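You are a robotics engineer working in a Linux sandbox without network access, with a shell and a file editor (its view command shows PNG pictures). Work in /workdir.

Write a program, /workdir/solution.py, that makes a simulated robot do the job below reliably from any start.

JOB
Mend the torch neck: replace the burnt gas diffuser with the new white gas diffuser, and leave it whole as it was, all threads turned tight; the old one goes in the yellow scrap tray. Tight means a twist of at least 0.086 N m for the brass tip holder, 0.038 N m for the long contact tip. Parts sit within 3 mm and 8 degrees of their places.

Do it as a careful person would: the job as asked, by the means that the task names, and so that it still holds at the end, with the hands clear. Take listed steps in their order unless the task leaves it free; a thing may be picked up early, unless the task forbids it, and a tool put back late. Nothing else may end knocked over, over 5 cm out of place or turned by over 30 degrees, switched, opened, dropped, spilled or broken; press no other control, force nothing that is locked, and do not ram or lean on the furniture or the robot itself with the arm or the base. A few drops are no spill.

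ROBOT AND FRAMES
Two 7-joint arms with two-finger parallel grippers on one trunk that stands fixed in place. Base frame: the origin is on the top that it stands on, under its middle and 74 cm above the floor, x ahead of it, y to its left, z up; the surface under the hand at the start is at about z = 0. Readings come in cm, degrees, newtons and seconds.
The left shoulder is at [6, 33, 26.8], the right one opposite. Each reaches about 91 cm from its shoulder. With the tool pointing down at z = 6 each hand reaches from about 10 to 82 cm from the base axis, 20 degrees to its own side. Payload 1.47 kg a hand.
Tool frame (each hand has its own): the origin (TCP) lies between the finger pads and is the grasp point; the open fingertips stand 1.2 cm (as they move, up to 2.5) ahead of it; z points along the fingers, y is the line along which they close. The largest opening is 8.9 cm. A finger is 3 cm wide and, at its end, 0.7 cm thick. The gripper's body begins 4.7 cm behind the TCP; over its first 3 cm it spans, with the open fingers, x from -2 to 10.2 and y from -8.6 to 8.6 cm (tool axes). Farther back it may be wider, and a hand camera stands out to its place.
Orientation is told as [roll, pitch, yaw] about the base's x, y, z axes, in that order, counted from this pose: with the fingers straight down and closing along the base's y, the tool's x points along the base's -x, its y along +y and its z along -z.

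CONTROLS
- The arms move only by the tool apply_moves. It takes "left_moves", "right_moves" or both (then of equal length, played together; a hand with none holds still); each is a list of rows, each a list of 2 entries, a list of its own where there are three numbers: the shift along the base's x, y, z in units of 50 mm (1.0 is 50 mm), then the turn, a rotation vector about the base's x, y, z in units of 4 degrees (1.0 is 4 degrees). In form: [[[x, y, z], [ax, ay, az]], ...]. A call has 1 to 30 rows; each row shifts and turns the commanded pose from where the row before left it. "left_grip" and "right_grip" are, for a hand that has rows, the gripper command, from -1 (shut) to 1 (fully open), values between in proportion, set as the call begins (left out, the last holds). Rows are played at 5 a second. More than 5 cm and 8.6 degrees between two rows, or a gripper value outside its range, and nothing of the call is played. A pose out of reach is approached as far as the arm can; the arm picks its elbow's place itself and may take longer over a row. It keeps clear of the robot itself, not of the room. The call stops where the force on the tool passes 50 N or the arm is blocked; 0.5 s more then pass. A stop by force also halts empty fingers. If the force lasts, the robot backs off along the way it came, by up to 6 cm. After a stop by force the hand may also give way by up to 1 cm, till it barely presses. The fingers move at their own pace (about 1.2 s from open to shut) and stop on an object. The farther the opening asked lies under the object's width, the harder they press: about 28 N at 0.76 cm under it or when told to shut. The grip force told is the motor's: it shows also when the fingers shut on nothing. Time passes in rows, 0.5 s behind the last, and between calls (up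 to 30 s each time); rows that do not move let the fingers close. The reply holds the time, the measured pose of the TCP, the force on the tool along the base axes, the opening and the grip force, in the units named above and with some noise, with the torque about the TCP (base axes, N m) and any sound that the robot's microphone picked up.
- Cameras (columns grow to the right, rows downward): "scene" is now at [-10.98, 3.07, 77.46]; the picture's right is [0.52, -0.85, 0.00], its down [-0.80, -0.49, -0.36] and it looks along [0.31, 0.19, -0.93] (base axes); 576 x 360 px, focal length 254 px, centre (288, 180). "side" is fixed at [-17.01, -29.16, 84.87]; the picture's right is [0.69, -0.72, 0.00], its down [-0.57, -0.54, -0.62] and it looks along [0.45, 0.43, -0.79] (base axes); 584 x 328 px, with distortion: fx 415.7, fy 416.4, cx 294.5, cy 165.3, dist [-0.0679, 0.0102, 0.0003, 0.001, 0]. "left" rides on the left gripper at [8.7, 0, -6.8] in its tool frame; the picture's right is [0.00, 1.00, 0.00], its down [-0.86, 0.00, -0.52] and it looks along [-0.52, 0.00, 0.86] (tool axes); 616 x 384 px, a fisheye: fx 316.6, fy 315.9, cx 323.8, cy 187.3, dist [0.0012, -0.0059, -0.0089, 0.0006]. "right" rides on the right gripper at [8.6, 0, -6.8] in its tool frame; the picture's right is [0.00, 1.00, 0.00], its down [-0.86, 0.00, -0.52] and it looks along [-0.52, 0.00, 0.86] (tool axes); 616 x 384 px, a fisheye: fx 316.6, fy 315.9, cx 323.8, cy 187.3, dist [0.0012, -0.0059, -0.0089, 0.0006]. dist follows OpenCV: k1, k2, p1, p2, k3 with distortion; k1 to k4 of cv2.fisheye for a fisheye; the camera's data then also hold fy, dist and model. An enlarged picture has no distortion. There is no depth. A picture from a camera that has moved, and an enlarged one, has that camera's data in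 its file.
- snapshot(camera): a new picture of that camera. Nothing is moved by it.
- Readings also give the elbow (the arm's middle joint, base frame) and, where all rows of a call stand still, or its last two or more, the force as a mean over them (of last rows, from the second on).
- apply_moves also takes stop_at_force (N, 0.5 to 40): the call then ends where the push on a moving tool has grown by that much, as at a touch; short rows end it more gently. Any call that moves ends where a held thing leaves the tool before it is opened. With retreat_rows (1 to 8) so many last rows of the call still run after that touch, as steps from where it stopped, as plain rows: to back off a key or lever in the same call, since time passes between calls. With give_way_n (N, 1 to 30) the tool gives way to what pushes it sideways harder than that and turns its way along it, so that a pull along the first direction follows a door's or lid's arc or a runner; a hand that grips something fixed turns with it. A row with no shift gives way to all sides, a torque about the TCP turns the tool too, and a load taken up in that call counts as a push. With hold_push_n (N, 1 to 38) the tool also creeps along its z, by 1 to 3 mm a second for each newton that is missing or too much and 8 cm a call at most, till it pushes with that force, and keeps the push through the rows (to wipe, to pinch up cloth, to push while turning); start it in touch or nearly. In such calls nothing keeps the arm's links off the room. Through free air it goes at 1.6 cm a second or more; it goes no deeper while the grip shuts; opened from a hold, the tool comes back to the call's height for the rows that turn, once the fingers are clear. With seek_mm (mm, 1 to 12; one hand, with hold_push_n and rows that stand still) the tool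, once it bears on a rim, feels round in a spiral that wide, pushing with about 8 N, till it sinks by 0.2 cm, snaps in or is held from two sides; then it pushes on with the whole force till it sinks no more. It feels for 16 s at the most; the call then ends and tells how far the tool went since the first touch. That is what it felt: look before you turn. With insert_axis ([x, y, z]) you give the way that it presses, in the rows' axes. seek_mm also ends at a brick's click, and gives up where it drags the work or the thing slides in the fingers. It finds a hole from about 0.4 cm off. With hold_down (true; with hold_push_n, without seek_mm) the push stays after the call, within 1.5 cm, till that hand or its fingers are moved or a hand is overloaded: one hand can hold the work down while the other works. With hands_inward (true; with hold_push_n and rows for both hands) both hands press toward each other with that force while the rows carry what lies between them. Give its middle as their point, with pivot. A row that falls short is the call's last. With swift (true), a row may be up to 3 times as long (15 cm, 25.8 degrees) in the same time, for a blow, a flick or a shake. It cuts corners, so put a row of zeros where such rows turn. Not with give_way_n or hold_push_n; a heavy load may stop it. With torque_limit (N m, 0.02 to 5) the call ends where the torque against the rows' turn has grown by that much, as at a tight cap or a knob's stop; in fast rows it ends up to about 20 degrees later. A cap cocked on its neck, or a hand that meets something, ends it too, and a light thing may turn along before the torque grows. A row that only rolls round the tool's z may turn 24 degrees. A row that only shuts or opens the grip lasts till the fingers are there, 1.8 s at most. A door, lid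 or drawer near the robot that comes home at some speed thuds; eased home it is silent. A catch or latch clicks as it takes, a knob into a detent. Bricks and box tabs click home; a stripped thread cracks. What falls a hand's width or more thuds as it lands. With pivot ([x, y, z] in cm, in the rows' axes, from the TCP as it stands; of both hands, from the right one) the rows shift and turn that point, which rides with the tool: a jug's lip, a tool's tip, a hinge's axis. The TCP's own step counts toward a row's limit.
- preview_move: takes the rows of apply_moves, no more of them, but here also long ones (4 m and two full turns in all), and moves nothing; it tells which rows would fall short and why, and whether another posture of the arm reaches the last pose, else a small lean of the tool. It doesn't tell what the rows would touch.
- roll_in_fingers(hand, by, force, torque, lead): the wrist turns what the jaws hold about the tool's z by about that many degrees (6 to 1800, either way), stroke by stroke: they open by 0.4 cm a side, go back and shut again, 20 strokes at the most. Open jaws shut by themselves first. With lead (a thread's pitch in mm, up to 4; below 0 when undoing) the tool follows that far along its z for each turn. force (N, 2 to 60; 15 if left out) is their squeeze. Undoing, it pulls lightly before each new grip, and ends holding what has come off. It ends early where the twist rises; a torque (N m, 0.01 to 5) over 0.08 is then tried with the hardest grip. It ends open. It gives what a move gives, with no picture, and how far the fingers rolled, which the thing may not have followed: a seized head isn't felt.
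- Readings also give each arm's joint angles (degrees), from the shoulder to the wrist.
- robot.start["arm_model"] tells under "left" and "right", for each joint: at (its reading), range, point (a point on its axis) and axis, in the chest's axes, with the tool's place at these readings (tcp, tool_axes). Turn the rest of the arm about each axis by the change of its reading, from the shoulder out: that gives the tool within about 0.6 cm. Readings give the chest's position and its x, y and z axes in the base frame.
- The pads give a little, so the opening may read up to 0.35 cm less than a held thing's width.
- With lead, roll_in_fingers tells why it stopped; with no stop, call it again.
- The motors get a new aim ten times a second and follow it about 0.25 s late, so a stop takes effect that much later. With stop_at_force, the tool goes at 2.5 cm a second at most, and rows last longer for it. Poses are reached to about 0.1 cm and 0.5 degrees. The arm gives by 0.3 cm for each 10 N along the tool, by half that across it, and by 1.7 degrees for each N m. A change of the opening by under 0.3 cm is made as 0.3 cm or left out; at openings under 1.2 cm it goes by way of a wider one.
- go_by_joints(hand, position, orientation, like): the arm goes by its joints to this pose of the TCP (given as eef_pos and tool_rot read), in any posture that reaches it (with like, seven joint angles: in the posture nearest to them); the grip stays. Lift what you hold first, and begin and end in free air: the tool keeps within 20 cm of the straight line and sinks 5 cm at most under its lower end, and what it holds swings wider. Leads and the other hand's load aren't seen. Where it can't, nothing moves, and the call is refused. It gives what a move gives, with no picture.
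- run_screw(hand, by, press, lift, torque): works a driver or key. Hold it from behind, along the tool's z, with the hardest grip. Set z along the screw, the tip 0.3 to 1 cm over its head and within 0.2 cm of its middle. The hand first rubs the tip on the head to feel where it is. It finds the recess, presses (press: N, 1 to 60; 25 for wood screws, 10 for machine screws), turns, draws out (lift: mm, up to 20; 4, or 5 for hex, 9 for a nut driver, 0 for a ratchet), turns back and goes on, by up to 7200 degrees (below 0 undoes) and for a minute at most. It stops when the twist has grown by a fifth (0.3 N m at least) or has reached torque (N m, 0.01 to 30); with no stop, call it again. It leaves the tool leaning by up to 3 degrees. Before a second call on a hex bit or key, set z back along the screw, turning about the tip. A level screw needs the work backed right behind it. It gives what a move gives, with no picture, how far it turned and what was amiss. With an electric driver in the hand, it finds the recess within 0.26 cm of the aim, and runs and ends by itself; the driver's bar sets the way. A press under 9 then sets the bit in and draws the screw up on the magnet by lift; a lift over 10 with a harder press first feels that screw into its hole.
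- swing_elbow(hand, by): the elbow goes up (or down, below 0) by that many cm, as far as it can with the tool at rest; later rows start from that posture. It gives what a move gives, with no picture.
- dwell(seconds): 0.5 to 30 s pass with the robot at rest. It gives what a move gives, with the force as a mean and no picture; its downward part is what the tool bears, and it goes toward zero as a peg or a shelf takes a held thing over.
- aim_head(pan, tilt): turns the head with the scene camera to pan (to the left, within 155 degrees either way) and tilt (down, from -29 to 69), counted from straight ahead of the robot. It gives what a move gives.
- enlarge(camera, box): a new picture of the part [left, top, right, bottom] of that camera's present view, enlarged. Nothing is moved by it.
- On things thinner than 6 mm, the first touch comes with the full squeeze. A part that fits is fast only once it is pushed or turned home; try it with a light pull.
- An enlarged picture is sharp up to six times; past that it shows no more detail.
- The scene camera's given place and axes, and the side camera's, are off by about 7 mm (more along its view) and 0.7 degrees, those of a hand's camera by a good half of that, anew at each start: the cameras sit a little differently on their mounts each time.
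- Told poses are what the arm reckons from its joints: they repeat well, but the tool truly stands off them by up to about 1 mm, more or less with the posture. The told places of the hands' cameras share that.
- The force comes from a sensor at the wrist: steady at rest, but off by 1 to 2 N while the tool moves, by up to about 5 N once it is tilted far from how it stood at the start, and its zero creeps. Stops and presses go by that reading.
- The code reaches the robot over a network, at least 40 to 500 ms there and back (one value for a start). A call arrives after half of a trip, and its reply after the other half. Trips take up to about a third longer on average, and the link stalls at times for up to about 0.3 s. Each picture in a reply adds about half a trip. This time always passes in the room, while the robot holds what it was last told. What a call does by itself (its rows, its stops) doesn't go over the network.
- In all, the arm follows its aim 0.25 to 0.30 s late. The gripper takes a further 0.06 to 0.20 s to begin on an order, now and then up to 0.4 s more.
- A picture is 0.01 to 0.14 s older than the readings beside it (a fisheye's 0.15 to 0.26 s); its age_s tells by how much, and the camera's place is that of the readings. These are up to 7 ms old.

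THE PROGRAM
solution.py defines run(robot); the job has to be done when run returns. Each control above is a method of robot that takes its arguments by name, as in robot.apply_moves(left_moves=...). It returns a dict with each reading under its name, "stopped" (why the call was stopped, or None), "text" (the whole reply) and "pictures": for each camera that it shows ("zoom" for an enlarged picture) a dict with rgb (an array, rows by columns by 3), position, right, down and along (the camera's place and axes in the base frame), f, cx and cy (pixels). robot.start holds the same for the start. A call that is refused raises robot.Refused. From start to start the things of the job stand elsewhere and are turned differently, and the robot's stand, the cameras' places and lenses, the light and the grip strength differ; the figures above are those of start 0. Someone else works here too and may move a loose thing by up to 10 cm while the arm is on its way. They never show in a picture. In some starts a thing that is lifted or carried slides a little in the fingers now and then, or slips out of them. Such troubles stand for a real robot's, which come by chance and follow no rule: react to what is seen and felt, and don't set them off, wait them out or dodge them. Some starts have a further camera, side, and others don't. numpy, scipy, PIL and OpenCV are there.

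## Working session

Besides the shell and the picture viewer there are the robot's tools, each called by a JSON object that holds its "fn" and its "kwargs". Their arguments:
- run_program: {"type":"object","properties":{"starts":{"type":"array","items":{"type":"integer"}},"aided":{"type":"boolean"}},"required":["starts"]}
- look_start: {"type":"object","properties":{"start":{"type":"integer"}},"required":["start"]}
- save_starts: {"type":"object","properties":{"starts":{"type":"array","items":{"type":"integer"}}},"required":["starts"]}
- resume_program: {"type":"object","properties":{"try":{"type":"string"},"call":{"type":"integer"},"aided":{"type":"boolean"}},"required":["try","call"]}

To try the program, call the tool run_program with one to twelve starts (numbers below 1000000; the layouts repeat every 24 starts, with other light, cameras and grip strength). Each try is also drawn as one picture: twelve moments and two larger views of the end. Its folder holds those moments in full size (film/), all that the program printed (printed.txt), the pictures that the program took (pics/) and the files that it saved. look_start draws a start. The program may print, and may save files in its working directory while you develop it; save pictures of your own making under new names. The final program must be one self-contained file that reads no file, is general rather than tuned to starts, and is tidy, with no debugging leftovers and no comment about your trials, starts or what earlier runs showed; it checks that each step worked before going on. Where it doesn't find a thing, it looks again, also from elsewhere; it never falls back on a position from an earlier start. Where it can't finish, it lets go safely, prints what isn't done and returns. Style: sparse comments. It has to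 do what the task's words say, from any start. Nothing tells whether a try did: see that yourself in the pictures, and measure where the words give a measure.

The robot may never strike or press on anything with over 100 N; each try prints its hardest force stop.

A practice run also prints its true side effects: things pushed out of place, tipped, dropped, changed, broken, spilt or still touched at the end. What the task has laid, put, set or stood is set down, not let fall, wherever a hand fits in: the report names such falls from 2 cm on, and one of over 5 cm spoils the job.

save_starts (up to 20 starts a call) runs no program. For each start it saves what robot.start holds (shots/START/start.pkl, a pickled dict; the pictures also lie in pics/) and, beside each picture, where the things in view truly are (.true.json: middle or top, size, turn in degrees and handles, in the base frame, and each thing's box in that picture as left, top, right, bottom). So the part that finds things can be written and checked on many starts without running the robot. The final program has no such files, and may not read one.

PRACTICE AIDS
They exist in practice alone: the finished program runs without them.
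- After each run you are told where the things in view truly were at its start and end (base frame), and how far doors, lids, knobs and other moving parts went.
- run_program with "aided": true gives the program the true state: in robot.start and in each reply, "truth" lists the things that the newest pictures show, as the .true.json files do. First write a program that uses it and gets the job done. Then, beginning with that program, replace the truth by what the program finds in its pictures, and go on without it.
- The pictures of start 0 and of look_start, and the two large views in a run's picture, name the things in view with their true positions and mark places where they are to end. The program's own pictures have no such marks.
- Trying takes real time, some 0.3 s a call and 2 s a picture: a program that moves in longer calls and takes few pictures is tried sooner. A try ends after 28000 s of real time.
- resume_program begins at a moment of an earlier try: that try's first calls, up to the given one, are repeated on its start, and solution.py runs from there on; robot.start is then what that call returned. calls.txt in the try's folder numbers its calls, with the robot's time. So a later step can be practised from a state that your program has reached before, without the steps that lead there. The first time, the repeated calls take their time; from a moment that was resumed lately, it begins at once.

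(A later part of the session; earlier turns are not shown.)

View /workdir/v/scene0.png

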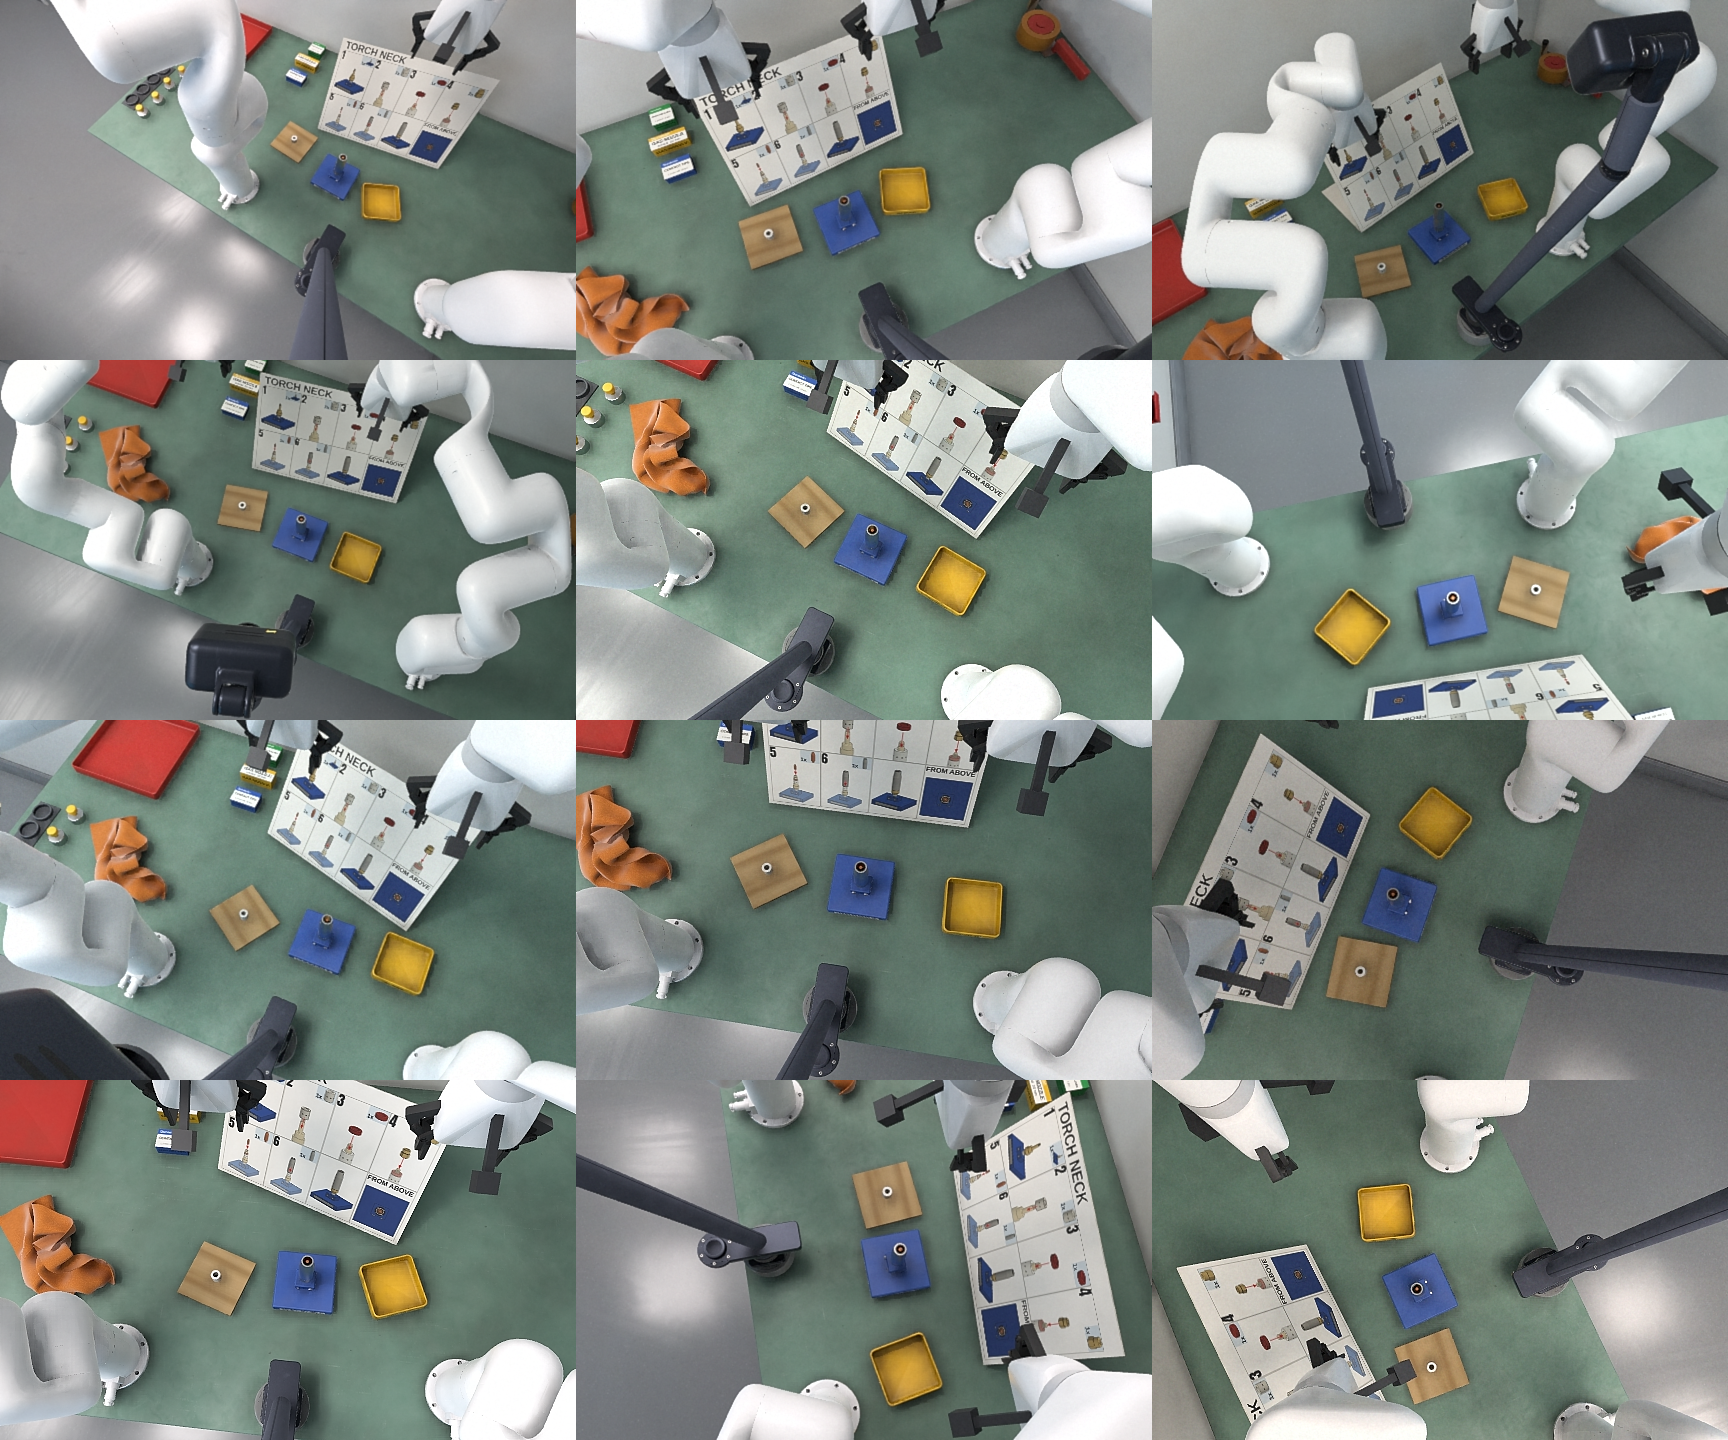

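View /workdir/v/leaf0.png

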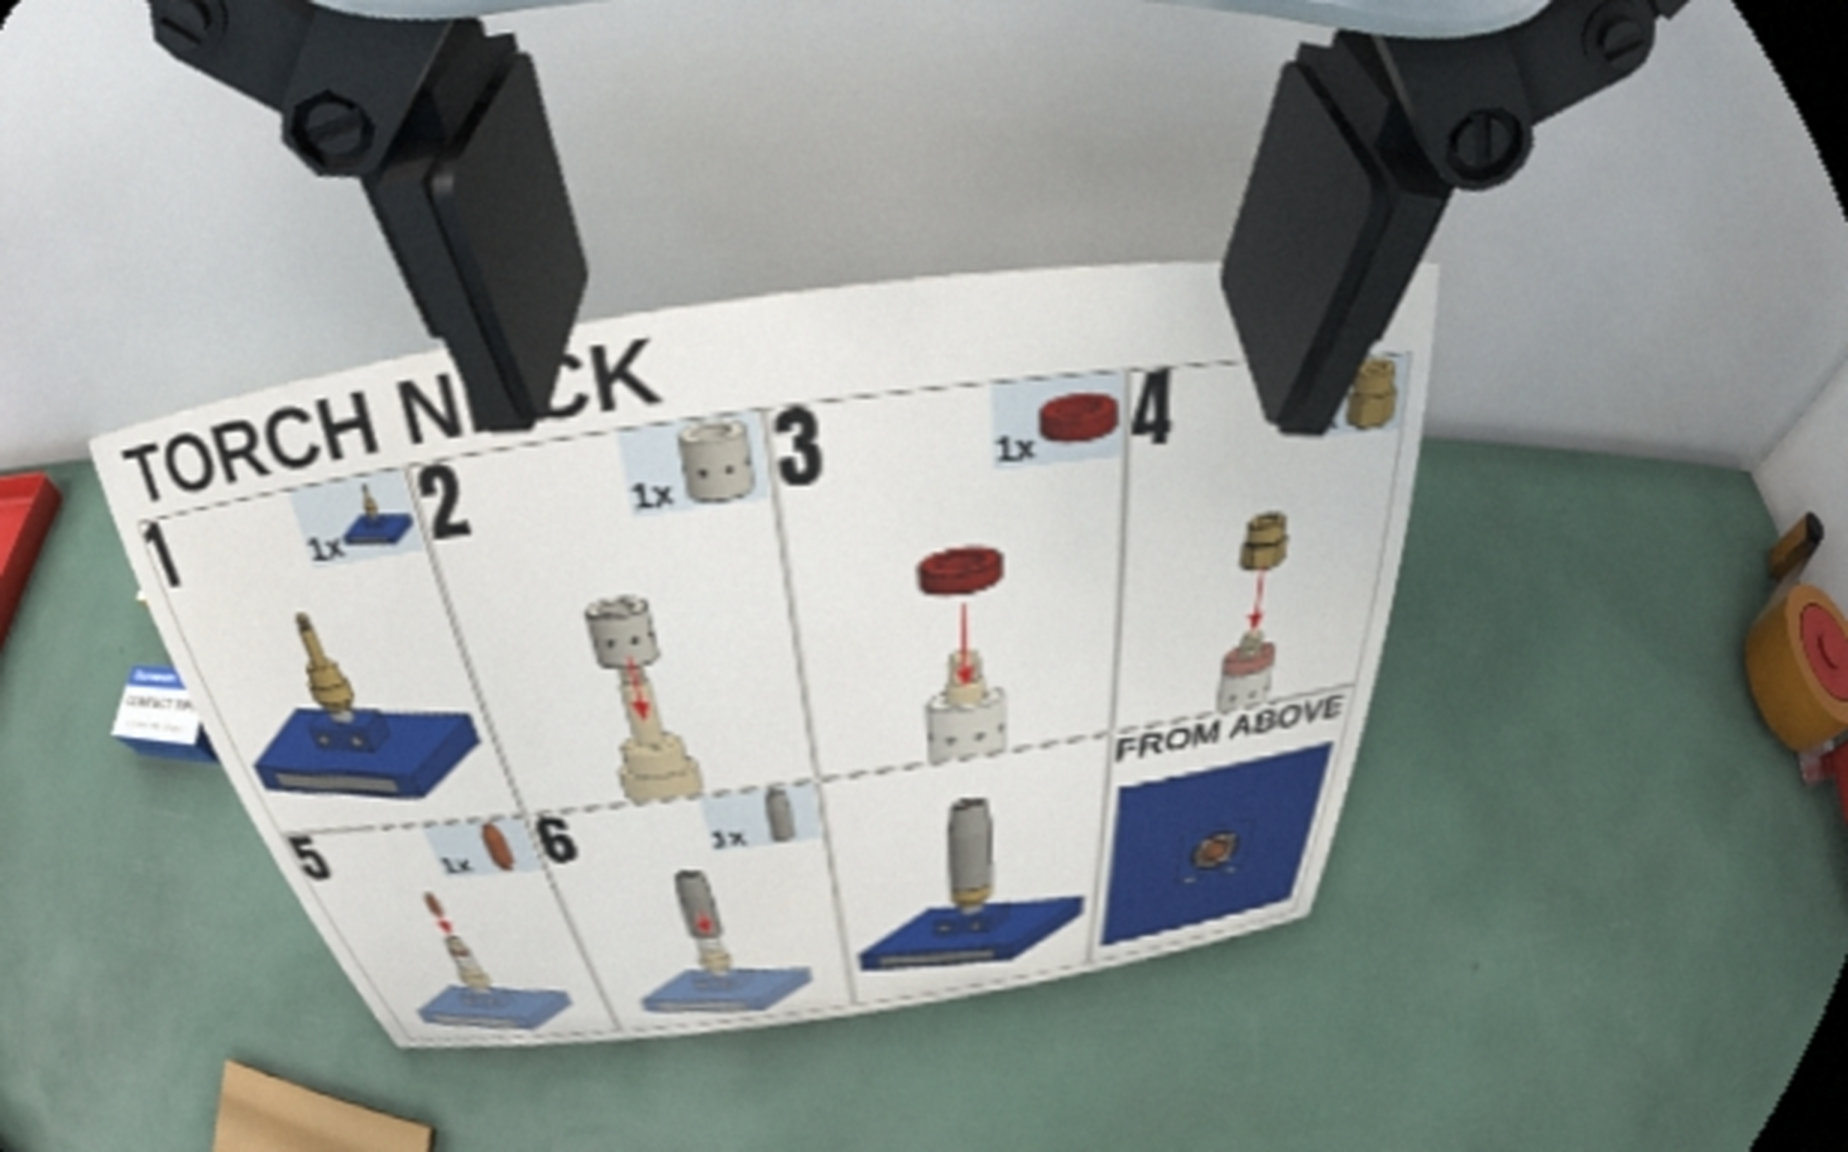

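```bash
cd /workdir; mkdir -p dev; cat > dev/lib.py <<'E'
import numpy as np, cv2, json, os, time, pickle
from scipy.spatial.transform import Rotation as Rot
R0=np.diag([-1.,1,-1])
def rot_of(rpy): return Rot.from_euler('xyz',rpy,degrees=True).as_matrix()@R0
class Bot:
    def __init__(s,robot):
        s.r=robot; s.last=robot.start; s.n=0
    def note(s,rep,show=True):
        s.last=rep
        return rep
    def pos(s,h): return np.array(s.last[h+'_eef_pos'],float)
    def R(s,h): return rot_of(s.last[h+'_tool_rot'])
    def brief(s,h,tag=''):
        l=s.last
        extra=[x for x in l['text'].split('\n') if not x.startswith(('time_s','left_','right_','chest','head'))]
        print(tag,'t',l['time_s'],l[h+'_eef_pos'],l[h+'_tool_rot'],'F',l[h+'_contact_force'],'T',l[h+'_wrist_torque'],'w',l[h+'_grip_width'],l[h+'_gripper_force'],'stop',l['stopped'],extra)
    def go(s,h,p=None,rpy=None,grip=None,step=3.0,rstep=8,hold=0,**kw):
        p0=s.pos(h); Ra=s.R(h)
        d=np.zeros(3) if p is None else np.array(p,float)-p0
        rv=np.zeros(3) if rpy is None else np.degrees(Rot.from_matrix(rot_of(rpy)@Ra.T).as_rotvec())
        n=int(max(1,np.ceil(np.linalg.norm(d)/step),np.ceil(np.linalg.norm(rv)/rstep)))
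        rows=[[list(d/n/5),list(rv/n/4)]]*n+[[[0,0,0],[0,0,0]]]*hold
        while rows:
            a={h+'_moves':rows[:30]}; rows=rows[30:]
            if grip is not None: a[h+'_grip']=grip
            s.note(s.r.apply_moves(**a,**kw))
            if s.last['stopped']: break
        return s.last
    def rel(s,h,d=(0,0,0),rv=(0,0,0),n=1,grip=None,hold=0,**kw):
        rows=[[list(np.array(d,float)/n/5),list(np.array(rv,float)/n/4)]]*n+[[[0,0,0],[0,0,0]]]*hold
        a={h+'_moves':rows}
        if grip is not None: a[h+'_grip']=grip
        return s.note(s.r.apply_moves(**a,**kw))
    def truth(s,name=None):
        T=s.last.get('truth')
        if isinstance(T,dict): T=T.get('things',T)
        if name is None: return T
        for t in T:
            if t['name']==name: return t
    def zoom_at(s,cam,P,half):
        pic=s.r.snapshot(camera=cam)['pictures'][cam]
        u,v=project(pic,P)
        return s.r.enlarge(camera=cam,box=[int(u-half),int(v-half),int(u+half),int(v+half)])
def project(c,P):
    d=np.array(P,float)-c['position']
    x,y,z=d@c['right'],d@c['down'],d@c['along']
    fy=c.get('fy',c['f'])
    if c.get('model')=='fisheye':
        r=np.hypot(x,y); th=np.arctan2(r,z); k=c['dist']
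        td=th*(1+k[0]*th**2+k[1]*th**4+k[2]*th**6+k[3]*th**8)
        return c['cx']+c['f']*td*x/r, c['cy']+fy*td*y/r
    return c['cx']+c['f']*x/z, c['cy']+fy*y/z
def g_of(w): return float(np.clip(w/8.9*2-1,-1,1))
E
cat > dev/e1.py <<'E'
def run(robot):
    b=Bot(robot)
    print(os.getcwd(), os.listdir('.'))
    print([m for m in dir(robot) if not m.startswith('_')])
    print(b.truth())
    S=np.array([24.5,-2,0])
    r=b.go('left',[28,30,35])
    print(r.keys(), r['pictures'].keys()); print(r['text'])
    b.go('right',[30,-5,32]); b.brief('right')
    r=robot.snapshot(camera='right'); print(r.keys()); print(r['text'])
    for box in ([150,80,330,200],[300,80,480,200],[150,160,330,280],[300,160,480,280]):
        r=robot.enlarge(camera='right',box=box)
        z=r['pictures']['zoom']; print({k:(v if k!='rgb' else v.shape) for k,v in z.items()})
    b.go('right',[24.5,-2,20]); b.brief('right')
    b.zoom_at('right',S+[0,0,10],90)
    b.go('right',[28,-2,18]); b.brief('right')
    b.zoom_at('right',S+[0,0,14],50)
    b.go('right',[24.5,-20,25]); b.brief('right')
    b.go('left',[28.6,15.2,7]); b.brief('left')
    r=b.zoom_at('left',[28.6,15.2,1.9],45)
    print(r.get('truth'))
    b.go('left',[34,15.2,12]); b.brief('left')
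    r=b.zoom_at('left',[28.6,15.2,1.9],35)
E
cat dev/lib.py dev/e1.py > solution.py
```

```text
(no output)
```

{"fn": "run_program", "kwargs": {"starts": [1], "aided": true}}

```text
start 1: the program ran to its end; ended at 16 s after 20 calls; force stops 0; side effects: none; picture: runs/003_start1/film.png
truly, at the start (base frame, cm): white gas diffuser middle [28.6, 15.2, 1.9], turned -93.0 degrees; long contact tip middle [24.5, -2.0, 12.9], turned -90.0 degrees; push-on nozzle middle [24.5, -2.0, 10.5], turned -90.0 degrees; scrap tray top [25.9, -17.6, 0.4], turned -110.0 degrees; leaflet middle [48.4, -2.9, 12.8], turned -86.0 degrees; spares board middle [28.6, 15.2, 0.9], turned -93.0 degrees; yellow scrap tray middle [25.9, -17.6, 1.4], turned -110.0 degrees; torch neck stand middle [24.5, -2.0, 5.6], turned -90.0 degrees
truly, at the end (base frame, cm): white gas diffuser middle [28.6, 15.2, 1.9], turned -93.0 degrees; long contact tip middle [24.5, -2.0, 12.9], turned -90.0 degrees; push-on nozzle middle [24.5, -2.0, 10.5], turned -90.0 degrees; scrap tray top [25.9, -17.6, 0.4], turned -110.0 degrees; spares board middle [28.6, 15.2, 0.9], turned -93.0 degrees; torch neck stand middle [24.5, -2.0, 5.6], turned -90.0 degrees; leaflet middle [48.4, -2.9, 12.8], turned -86.0 degrees; yellow scrap tray middle [25.9, -17.6, 1.4], turned -110.0 degrees; contact tip box middle [53.5, 30.0, 1.4], turned -90.0 degrees; gas nozzle box middle [61.5, 30.0, 1.8], turned -90.0 degrees; orange spatter blanket middle [24.5, 48.9, 2.3], its own corners [[22.6, 50.0, 0.1], [19.7, 35.6, 2.7], [24.0, 47.9, 6.7], [31.9, 64.5, 0.6]], 24% lying open; drive roller box middle [69.5, 30.0, 1.6], turned -90.0 degrees
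.1 stop None ["right joints allow a turn about the tool's z of: [340.0, -110.0]"]
 t 8.3 [28.15, -2.05, 18.04] [0.0, 0.1, 0.1] F [0.1, 0.1, -0.2] T [-0.02, 0.01, 0.0] w 8.87 0.1 stop None ["right joints allow a turn about the tool's z of: [300.0, -60.0]"]
 t 10.6 [24.48, -19.93, 24.93] [0.2, -0.1, 0.1] F [0.0, 0.0, 0.0] T [0.0, 0.0, 0.0] w 8.87 0.1 stop None ["right joints allow a turn about the tool's z of: [360.0, -120.0]"]
 t 13.6 [28.56, 15.2, 7.0] [0.1, 0.1, 0.0] F [-0.1, -0.1, -0.2] T [0.01, -0.01, 0.0] w 8.87 0.0 stop None ["left joints allow a turn about the tool's z of: [80.0, -360.0]"]
[{'name': 'white gas diffuser', 'centre': [28.6, 15.2, 1.9], 'size': [2.0, 2.0, 2.0], 'yaw': -93.0, 'tilt': 0, 'foot_top_z': [0.9, 2.9]}, {'name': 'long contact tip', 'centre': [24.5, -2.0, 12.9], 'size': [1.0, 1.0, 2.9], 'yaw': -90.0, 'tilt': 0, 'foot_top_z': [11.4, 14.3]}, {'name': 'push-on nozzle', 'centre': [24.5, -2.0, 10.5], 'size': [2.8, 2.8, 8.0], 'yaw': -90.0, 'tilt': 0, 'foot_top_z': [6.5, 14.5]}, {'name': 'scrap tray', 'top': [25.9, -17.6, 0.4], 'size': [10.4, 10.4], 'yaw': -110.0}, {'name': 'spares board', 'centre': [28.6, 15.2, 0.9], 'size': [12.0, 12.0, 1.7], 'yaw': -93.0, 'tilt': 0, 'foot_top_z': [0.0, 1.7]}, {'name': 'torch neck stand', 'centre': [24.5, -2.0, 5.6], 'size': [12.0, 12.0, 11.1], 'yaw': -90.0, 'tilt': 0, 'foot_top_z': [0.0, 11.1]}, {'name': 'yellow scrap tray', 'centre': [25.9, -17.6, 1.4], 'size': [11.0, 11.0, 2.8], 'yaw': -110.0, 'tilt': 0, 'foot_top_z': [0.0, 2.8]}, {'name': 'leaflet', 'centre': [48.4, -2.9, 12.8], 'size': [42.0, 18.8, 25.7], 'yaw': -86.0, 'tilt': 0, 'foot_top_z': [0.0, 25.7]}, {'name': 'contact tip box', 'centre': [53.5, 30.0, 1.4], 'size': [7.0, 4.5, 2.8], 'yaw': -90.0, 'tilt': 0, 'foot_top_z': [0.0, 2.8]}, {'name': 'orange spatter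 blanket', 'centre': [24.5, 48.9, 2.3], 'corners': [[15.9, 49.2, 1.6], [19.7, 35.6, 2.7], [38.1, 53.9, 1.4], [31.9, 64.5, 0.6]], 'top_z': 7.5, 'own_corners': [[22.6, 50.0, 0.1], [19.7, 35.6, 2.7], [24.0, 47.9, 6.7], [31.9, 64.5, 0.6]], 'lies_open': 0.24}, {'name': 'gas nozzle box', 'centre': [61.5, 30.0, 1.8], 'size': [9.0, 3.5, 3.5], 'yaw': -90.0, 'tilt': 0, 'foot_top_z': [0.0, 3.5]}, {'name': 'drive roller box', 'centre': [69.5, 30.0, 1.6], 'size': [5.5, 5.0, 3.2], 'yaw': -90.0, 'tilt': 0, 'foot_top_z': [0.0, 3.2]}]
 t 15.2 [34.02, 15.23, 12.0] [0.0, 0.1, 0.1] F [0.0, -0.1, 0.2] T [0.01, -0.01, 0.0] w 8.87 0.0 stop None ["left joints allow a turn about the tool's z of: [70.0, -360.0]"]
```

```bash
cd /workdir; ls -R runs/003_start1; cut -c1-700 runs/003_start1/printed.txt | head -70; cat runs/003_start1/calls.txt | cut -c1-200
```

```text
runs/003_start1:
calls.txt
film
film.png
pics
printed.txt
solution.py

runs/003_start1/film:
00_0s.png
01_0s.png
02_5s.png
03_5s.png
04_5s.png
05_5s.png
06_11s.png
07_11s.png
08_11s.png
09_11s.png
10_16s.png
11_16s.png

runs/003_start1/pics:
000_left.json
000_left.png
000_right.json
000_right.png
000_scene.json
000_scene.png
000_side.json
000_side.png
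003_right.json
003_right.png
004_zoom.json
004_zoom.png
005_zoom.json
005_zoom.png
006_zoom.json
006_zoom.png
007_zoom.json
007_zoom.png
010_right.json
010_right.png
011_zoom.json
011_zoom.png
013_right.json
013_right.png
014_zoom.json
014_zoom.png
018_left.json
018_left.png
019_zoom.json
019_zoom.png
021_left.json
021_left.png
022_zoom.json
022_zoom.png
/workdir/runs/003_start1 ['.link', 'solution.py', 'printed.txt', 'pics']
['Refused', 'start']
[{'name': 'white gas diffuser', 'centre': [28.6, 15.2, 1.9], 'size': [2.0, 2.0, 2.0], 'yaw': -93.0, 'tilt': 0, 'foot_top_z': [0.9, 2.9]}, {'name': 'long contact tip', 'centre': [24.5, -2.0, 12.9], 'size': [1.0, 1.0, 2.9], 'yaw': -90.0, 'tilt': 0, 'foot_top_z': [11.4, 14.3]}, {'name': 'push-on nozzle', 'centre': [24.5, -2.0, 10.5], 'size': [2.8, 2.8, 8.0], 'yaw': -90.0, 'tilt': 0, 'foot_top_z': [6.5, 14.5]}, {'name': 'scrap tray', 'top': [25.9, -17.6, 0.4], 'size': [10.4, 10.4], 'yaw': -110.0}, {'name': 'leaflet', 'centre': [48.4, -2.9, 12.8], 'size': [42.0, 18.8, 25.7], 'yaw': -86.0, 'tilt': 0, 'foot_top_z': [0.0, 25.7]}, {'name': 'spares board', 'centre': [28.6, 15.2, 0.9], 'size': [12.0, 1
dict_keys(['stopped', 'text', 'time_s', 'left_eef_pos', 'left_tool_rot', 'left_contact_force', 'left_wrist_torque', 'left_grip_width', 'left_gripper_force', 'left_joint angles', 'left_elbow', 'right_eef_pos', 'right_tool_rot', 'right_contact_force', 'right_wrist_torque', 'right_grip_width', 'right_gripper_force', 'right_joint angles', 'right_elbow', "left joints allow a turn about the tool's z of", 'chest position', 'chest axes', 'truth', 'pictures']) dict_keys([])
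time_s: 2.2
left_eef_pos: [28.06, 30.0, 35.0]
left_tool_rot: [-0.1, 0.0, 0.1]
left_contact_force: [-0.1, -0.2, 0.0]
left_wrist_torque: [0.03, -0.01, 0.0]
left_grip_width: 8.87
left_gripper_force: 0.0
left_joint angles: [40.9, -53.9, -17.7, 135.5, -14.2, 96.9, -151.4]
left_elbow: [-8.57, 47.79, 48.1]
right_eef_pos: [35.56, -16.33, 43.11]
right_tool_rot: [0.0, 0.0, 0.1]
right_contact_force: [0.0, 0.0, -0.1]
right_wrist_torque: [0.0, 0.0, 0.0]
right_grip_width: 8.87
right_gripper_force: 0.0
right_joint angles: [70.0, -27.5, -27.5, 105.6, -12.5, 99.0, -136.9]
right_elbow: [5.11, -42.7, 54.89]
left joints allow a turn about the tool's z of: [110.0, -360.0]
chest position: [-0.01, 0.01, 26.8]
chest axes: [[1.0, 0.0, 0.0], [0.0, 1.0, 0.0], [0.0, 0.0, 1.0]]
 t 4.1 [29.97, -5.05, 31.97] [-0.1, 0.0, 0.1] F [-0.1, -0.2, -0.3] T [0.05, -0.02, 0.0] w 8.87 0.1 stop None ["right joints allow a turn about the tool's z of: [350.0, -110.0]"]
dict_keys(['stopped', 'text', 'taken', 'truth', 'pictures'])
taken
{'position': array([21.32, -5.13, 38.68]), 'right': array([-1.9e-03,  1.0e+00, -3.0e-04]), 'down': array([0.8547, 0.0017, 0.519 ]), 'along': array([ 5.190e-01,  8.000e-04, -8.547e-01]), 'f': 930.4, 'cx': 596.7, 'cy': 471.6, 'age_s': 0.192, 'rgb': (616, 616, 3)}
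{'position': array([21.33, -5.14, 38.69]), 'right': array([-1.8e-03,  1.0e+00,  4.0e-04]), 'down': array([0.8547, 0.0013, 0.519 ]), 'along': array([ 0.519 ,  0.0013, -0.8547]), 'f': 960.8, 'cx': 75.0, 'cy': 472.9, 'age_s': 0.201, 'rgb': (616, 616, 3)}
{'position': array([21.33, -5.15, 38.7 ]), 'right': array([-1.8e-03,  1.0e+00,  5.0e-04]), 'down': array([0.8547, 0.0013, 0.519 ]), 'along': array([ 0.519 ,  0.0015, -0.8547]), 'f': 942.4, 'cx': 596.9, 'cy': 193.7, 'age_s': 0.197, 'rgb': (616, 616, 3)}
{'position': array([21.33, -5.15, 38.7 ]), 'right': array([-1.9e-03,  1.0e+00,  6.0e-04]), 'down': array([0.8547, 0.0013, 0.519 ]), 'along': array([ 0.519 ,  0.0015, -0.8547]), 'f': 971.7, 'cx': 75.3, 'cy': 193.0, 'age_s': 0.2, 'rgb': (616, 616, 3)}
 t 6.9 [24.47, -1.97, 20.02] [0.0, 0.0, 0.2] F [0.0, 0.2, 0.0] T [-0.02, -0.01, 0.0] w 8.87 0.1 stop None ["right joints allow a turn about the tool's z of: [340.0, -110.0]"]
 t 8.3 [28.15, -2.05, 18.04] [0.0, 0.1, 0.1] F [0.1, 0.1, -0.2] T [-0.02, 0.01, 0.0] w 8.87 0.1 stop None ["right joints allow a turn about the tool's z of: [300.0, -60.0]"]
 t 10.6 [24.48, -19.93, 24.93] [0.2, -0.1, 0.1] F [0.0, 0.0, 0.0] T [0.0, 0.0, 0.0] w 8.87 0.1 stop None ["right joints allow a turn about the tool's z of: [360.0, -120.0]"]
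 t 13.6 [28.56, 15.2, 7.0] [0.1, 0.1, 0.0] F [-0.1, -0.1, -0.2] T [0.01, -0.01, 0.0] w 8.87 0.0 stop None ["left joints allow a turn about the tool's z of: [80.0, -360.0]"]
[{'name': 'white gas diffuser', 'centre': [28.6, 15.2, 1.9], 'size': [2.0, 2.0, 2.0], 'yaw': -93.0, 'tilt': 0, 'foot_top_z': [0.9, 2.9]}, {'name': 'long contact tip', 'centre': [24.5, -2.0, 12.9], 'size': [1.0, 1.0, 2.9], 'yaw': -90.0, 'tilt': 0, 'foot_top_z': [11.4, 14.3]}, {'name': 'push-on nozzle', 'centre': [24.5, -2.0, 10.5], 'size': [2.8, 2.8, 8.0], 'yaw': -90.0, 'tilt': 0, 'foot_top_z': [6.5, 14.5]}, {'name': 'scrap tray', 'top': [25.9, -17.6, 0.4], 'size': [10.4, 10.4], 'yaw': -110.0}, {'name': 'spares board', 'centre': [28.6, 15.2, 0.9], 'size': [12.0, 12.0, 1.7], 'yaw': -93.0, 'tilt': 0, 'foot_top_z': [0.0, 1.7]}, {'name': 'torch neck stand', 'centre': [24.5, -2.0, 5.6], 'size': [1
 t 15.2 [34.02, 15.23, 12.0] [0.0, 0.1, 0.1] F [0.0, -0.1, 0.2] T [0.01, -0.01, 0.0] w 8.87 0.0 stop None ["left joints allow a turn about the tool's z of: [70.0, -360.0]"]
1 2.2 s apply_moves
2 4.1 s apply_moves
3 4.2 s snapshot
4 4.3 s enlarge
5 4.6 s enlarge
6 4.9 s enlarge
7 5.0 s enlarge
8 6.9 s apply_moves
9 7.0 s snapshot
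10 7.1 s enlarge
11 8.3 s apply_moves
12 8.4 s snapshot
13 8.5 s enlarge
14 10.6 s apply_moves
15 13.6 s apply_moves
16 13.8 s snapshot
17 13.9 s enlarge
18 15.2 s apply_moves
19 15.3 s snapshot
20 15.6 s enlarge
```

```bash
cd /workdir; cat > mont.py <<'E'
import sys
from PIL import Image, ImageDraw
out=sys.argv[1]; cols=int(sys.argv[2]); fs=sys.argv[3:]
import os
sc=float(os.environ.get('SC',1))
ims=[Image.open(f).convert('RGB') for f in fs]
ims=[i.resize((int(i.width*sc),int(i.height*sc)),Image.LANCZOS) if sc!=1 else i for i in ims]
w=max(i.width for i in ims); rows=[ims[i:i+cols] for i in range(0,len(ims),cols)]
H=sum(max(i.height for i in r) for r in rows)
W=Image.new('RGB',(w*cols,H)); y=0; k=0
d=ImageDraw.Draw(W)
for r in rows:
    for j,i in enumerate(r):
        W.paste(i,(j*w,y)); d.text((j*w+3,y+3),'/'.join(fs[k].split('/')[-3:]).replace('/pics',''),fill=(255,0,255)); k+=1
    y+=max(i.height for i in r)
W.save(out)
E
cd runs/003_start1/pics; python3 ../../../mont.py /workdir/v/a.png 3 010_right.png 013_right.png 018_left.png 011_zoom.png 014_zoom.png 019_zoom.png; python3 -c "
from PIL import Image
W=Image.new('RGB',(1232,1232))
for i,n in enumerate([4,5,6,7]): W.paste(Image.open(f'00{n}_zoom.png'),((i%2)*616,(i//2)*616))
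W.rotate(180).save('/workdir/v/b.png')"
```

```text
(no output)
```

View /workdir/v/a.png

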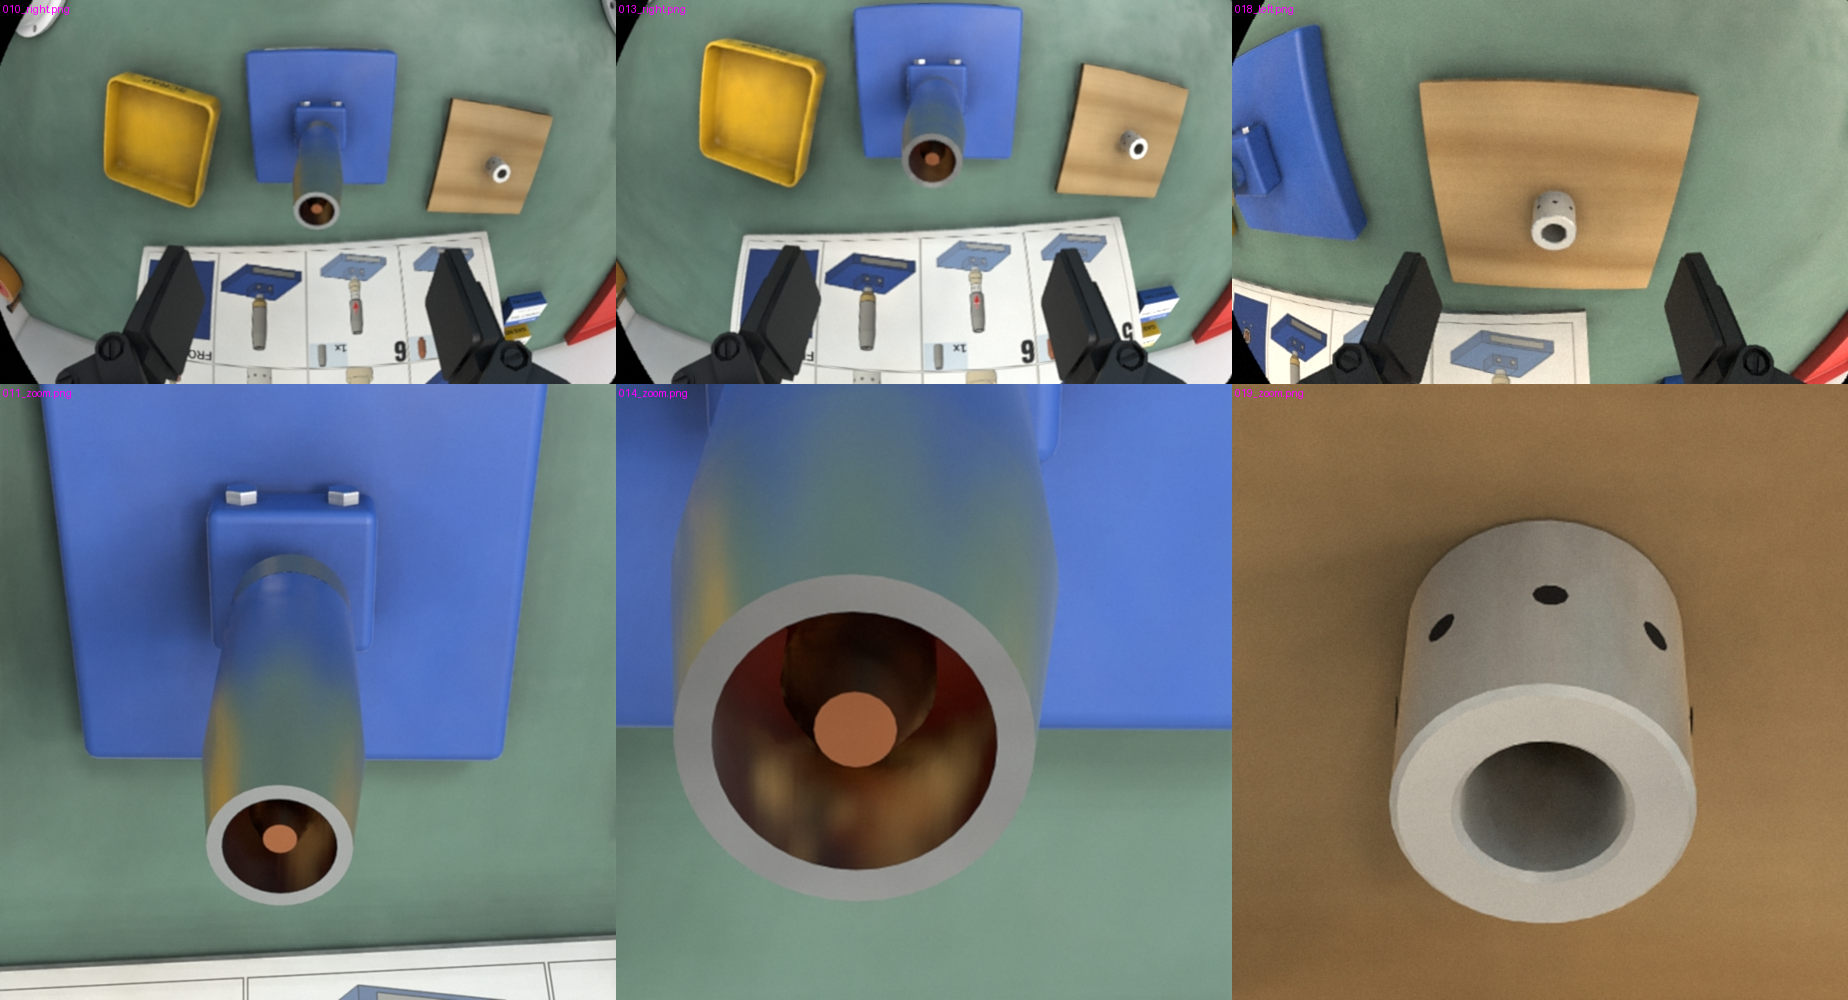

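View /workdir/v/b.png

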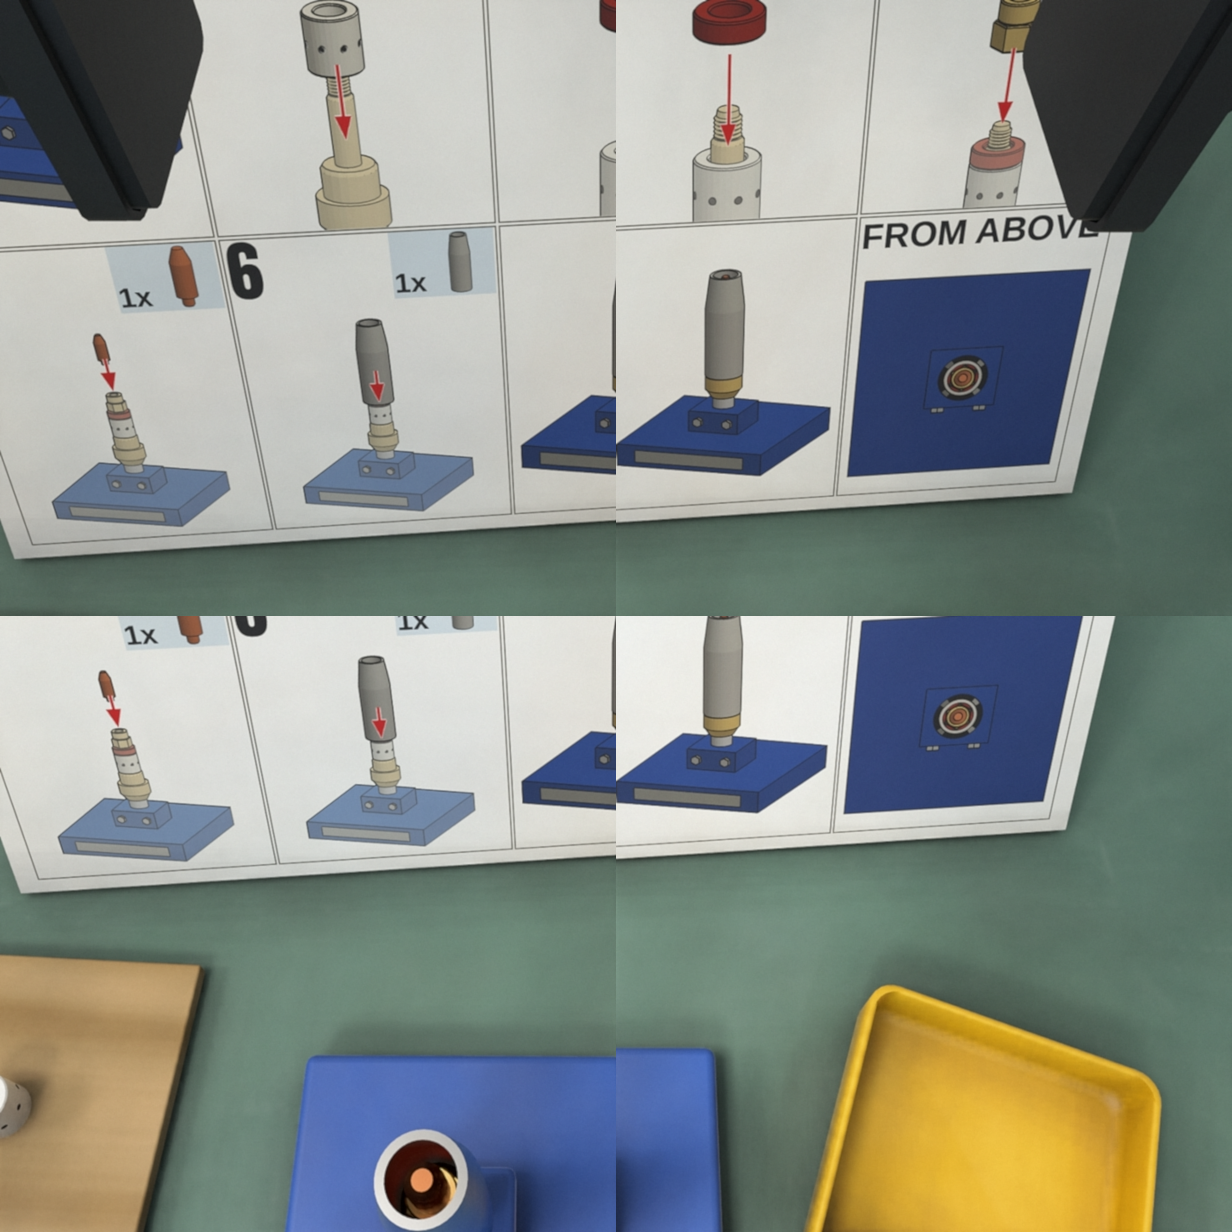

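```bash
cd /workdir; cat > dev/e2.py <<'E'
def run(robot):
    b=Bot(robot)
    S=np.array([24.5,-2,0])
    b.go('left',[28,30,35])
    h='right'
    b.go(h,[24.5,-2,22],grip=g_of(4.5)); b.go(h,[24.5,-2,22]); b.brief(h)
    b.go(h,[24.5,-2,11.5],stop_at_force=8); b.brief(h)
    b.rel(h,grip=-1); b.brief(h,'gripped')
    robot.snapshot(camera=h)
    for i in range(8):
        b.rel(h,d=[0,0,0.2],hold=2); b.brief(h,'pull')
    b.go(h,[24.5,-2,22]); b.brief(h)
    robot.snapshot(camera=h); robot.snapshot(camera='side')
    b.go(h,[24.5,-30,22]); b.go(h,[30,-32,6.5]); b.brief(h)
    b.rel(h,d=[0,0,-3],n=15,stop_at_force=3); b.brief(h,'down')
    b.rel(h,grip=g_of(5)); b.brief(h,'open')
    b.rel(h,d=[0,0,15],n=5); b.brief(h)
    r=robot.snapshot(camera=h)
    b.go(h,[24.5,-2,20]); b.go(h,[22,-2,15]); b.brief(h)
    r=b.zoom_at(h,S+[0,0,10.5],75)
    for t in r['truth']: print(t)
    b.go(h,[24.5,-20,30])
    h='left'
    b.go(h,[24.5,18,20],[0,0,90]); b.brief(h)
    b.go(h,[24.5,18,20],[0,0,-90]); b.brief(h)
    b.go(h,[24.5,8,18],[-50,0,-90]); b.brief(h)
    r=b.zoom_at(h,S+[0,0,10.5],80)
    for t in r['truth']: print(t)
E
cat dev/lib.py dev/e2.py > solution.py
```

```text
(no output)
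```

{"fn": "run_program", "kwargs": {"starts": [1], "aided": true}}

```text
start 1: the program crashed; ended at 51 s after 33 calls; force stops 0; side effects: none; picture: runs/004_start1/film.png
truly, at the start (base frame, cm): white gas diffuser middle [28.6, 15.2, 1.9], turned -93.0 degrees; long contact tip middle [24.5, -2.0, 12.9], turned -90.0 degrees; push-on nozzle middle [24.5, -2.0, 10.5], turned -90.0 degrees; scrap tray top [25.9, -17.6, 0.4], turned -110.0 degrees; leaflet middle [48.4, -2.9, 12.8], turned -86.0 degrees; spares board middle [28.6, 15.2, 0.9], turned -93.0 degrees; yellow scrap tray middle [25.9, -17.6, 1.4], turned -110.0 degrees; torch neck stand middle [24.5, -2.0, 5.6], turned -90.0 degrees
truly, at the end (base frame, cm): white gas diffuser middle [28.6, 15.2, 1.9], turned -93.0 degrees; red insulating washer middle [24.5, -2.0, 10.0], turned -90.0 degrees; brass tip holder middle [24.5, -2.0, 11.1], turned -90.0 degrees; long contact tip middle [24.5, -2.0, 12.9], turned -90.0 degrees; push-on nozzle middle [30.1, -32.0, 4.0], turned -90.0 degrees; burnt gas diffuser middle [24.5, -2.0, 8.7], turned -90.0 degrees; scrap tray top [25.9, -17.6, 0.4], turned -110.0 degrees; torch neck stand middle [24.5, -2.0, 5.6], turned -90.0 degrees; spares board middle [28.6, 15.2, 0.9], turned -93.0 degrees; leaflet middle [48.4, -2.9, 12.8], turned -86.0 degrees; yellow scrap tray middle [25.9, -17.6, 1.4], turned -110.0 degrees; contact tip box middle [53.5, 30.0, 1.4], turned -90.0 degrees; orange spatter blanket middle [24.5, 48.9, 2.3], its own corners [[22.6, 50.0, 0.1], [19.7, 35.6, 2.7], [24.0, 47.9, 6.7], [31.9, 64.5, 0.6]], 24% lying open
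 [0.0, 8.0]}
{'name': 'burnt gas diffuser', 'centre': [24.5, -2.0, 8.7], 'size': [2.0, 2.0, 2.0], 'yaw': -90.0, 'tilt': 0, 'foot_top_z': [7.7, 9.7]}
{'name': 'scrap tray', 'top': [25.9, -17.6, 0.4], 'size': [10.4, 10.4], 'yaw': -110.0}
{'name': 'torch neck stand', 'centre': [24.5, -2.0, 5.6], 'size': [12.0, 12.0, 11.1], 'yaw': -90.0, 'tilt': 0, 'foot_top_z': [0.0, 11.1]}
{'name': 'yellow scrap tray', 'centre': [25.9, -17.6, 1.4], 'size': [11.0, 11.0, 2.8], 'yaw': -110.0, 'tilt': 0, 'foot_top_z': [0.0, 2.8]}
{'name': 'spares board', 'centre': [28.6, 15.2, 0.9], 'size': [12.0, 12.0, 1.7], 'yaw': -93.0, 'tilt': 0, 'foot_top_z': [0.0, 1.7]}
{'name': 'leaflet', 'centre': [48.4, -2.9, 12.8], 'size': [42.0, 18.8, 25.7], 'yaw': -86.0, 'tilt': 0, 'foot_top_z': [0.0, 25.7]}
{'name': 'orange spatter blanket', 'centre': [24.5, 48.9, 2.3], 'corners': [[15.9, 49.2, 1.6], [19.7, 35.6, 2.7], [38.1, 53.9, 1.4], [31.9, 64.5, 0.6]], 'top_z': 7.5, 'own_corners': [[22.6, 50.0, 0.1], [19.7, 35.6, 2.7], [24.0, 47.9, 6.7], [31.9, 64.5, 0.6]], 'lies_open': 0.24}
{'name': 'contact tip box', 'centre': [53.5, 30.0, 1.4], 'size': [7.0, 4.5, 2.8], 'yaw': -90.0, 'tilt': 0, 'foot_top_z': [0.0, 2.8]}
 t 43.5 [24.51, 17.92, 20.01] [0.2, -0.4, 90.1] F [0.2, 0.1, 0.1] T [-0.02, 0.04, -0.01] w 8.87 0.1 stop None ["left joints allow a turn about the tool's z of: [200.0, -230.0]"]
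 t 48.7 [24.47, 17.94, 20.11] [-0.1, 0.7, -90.3] F [-0.2, 0.2, 0.5] T [-0.04, -0.04, -0.01] w 8.87 0.0 stop None ["left joints allow a turn about the tool's z of: [360.0, -80.0]"]
 t 50.7 [24.47, 8.06, 18.0] [-49.9, 0.2, -89.9] F [0.4, 0.1, 0.3] T [0.0, 0.01, 0.0] w 8.87 0.1 stop None ["left joints allow a turn about the tool's z of: [280.0, -110.0]"]
Traceback (most recent call last):
  File "solution.py", line 80, in run
    r=b.zoom_at(h,S+[0,0,10.5],80)
  File "solution.py", line 43, in zoom_at
    return s.r.enlarge(camera=cam,box=[int(u-half),int(v-half),int(u+half),int(v+half)])
           ~~~~~~~~~~~^^^^^^^^^^^^^^^^^^^^^^^^^^^^^^^^^^^^^^^^^^^^^^^^^^^^^^^^^^^^^^^^^^
Refused: 413 is not a number from 0 to 384
```

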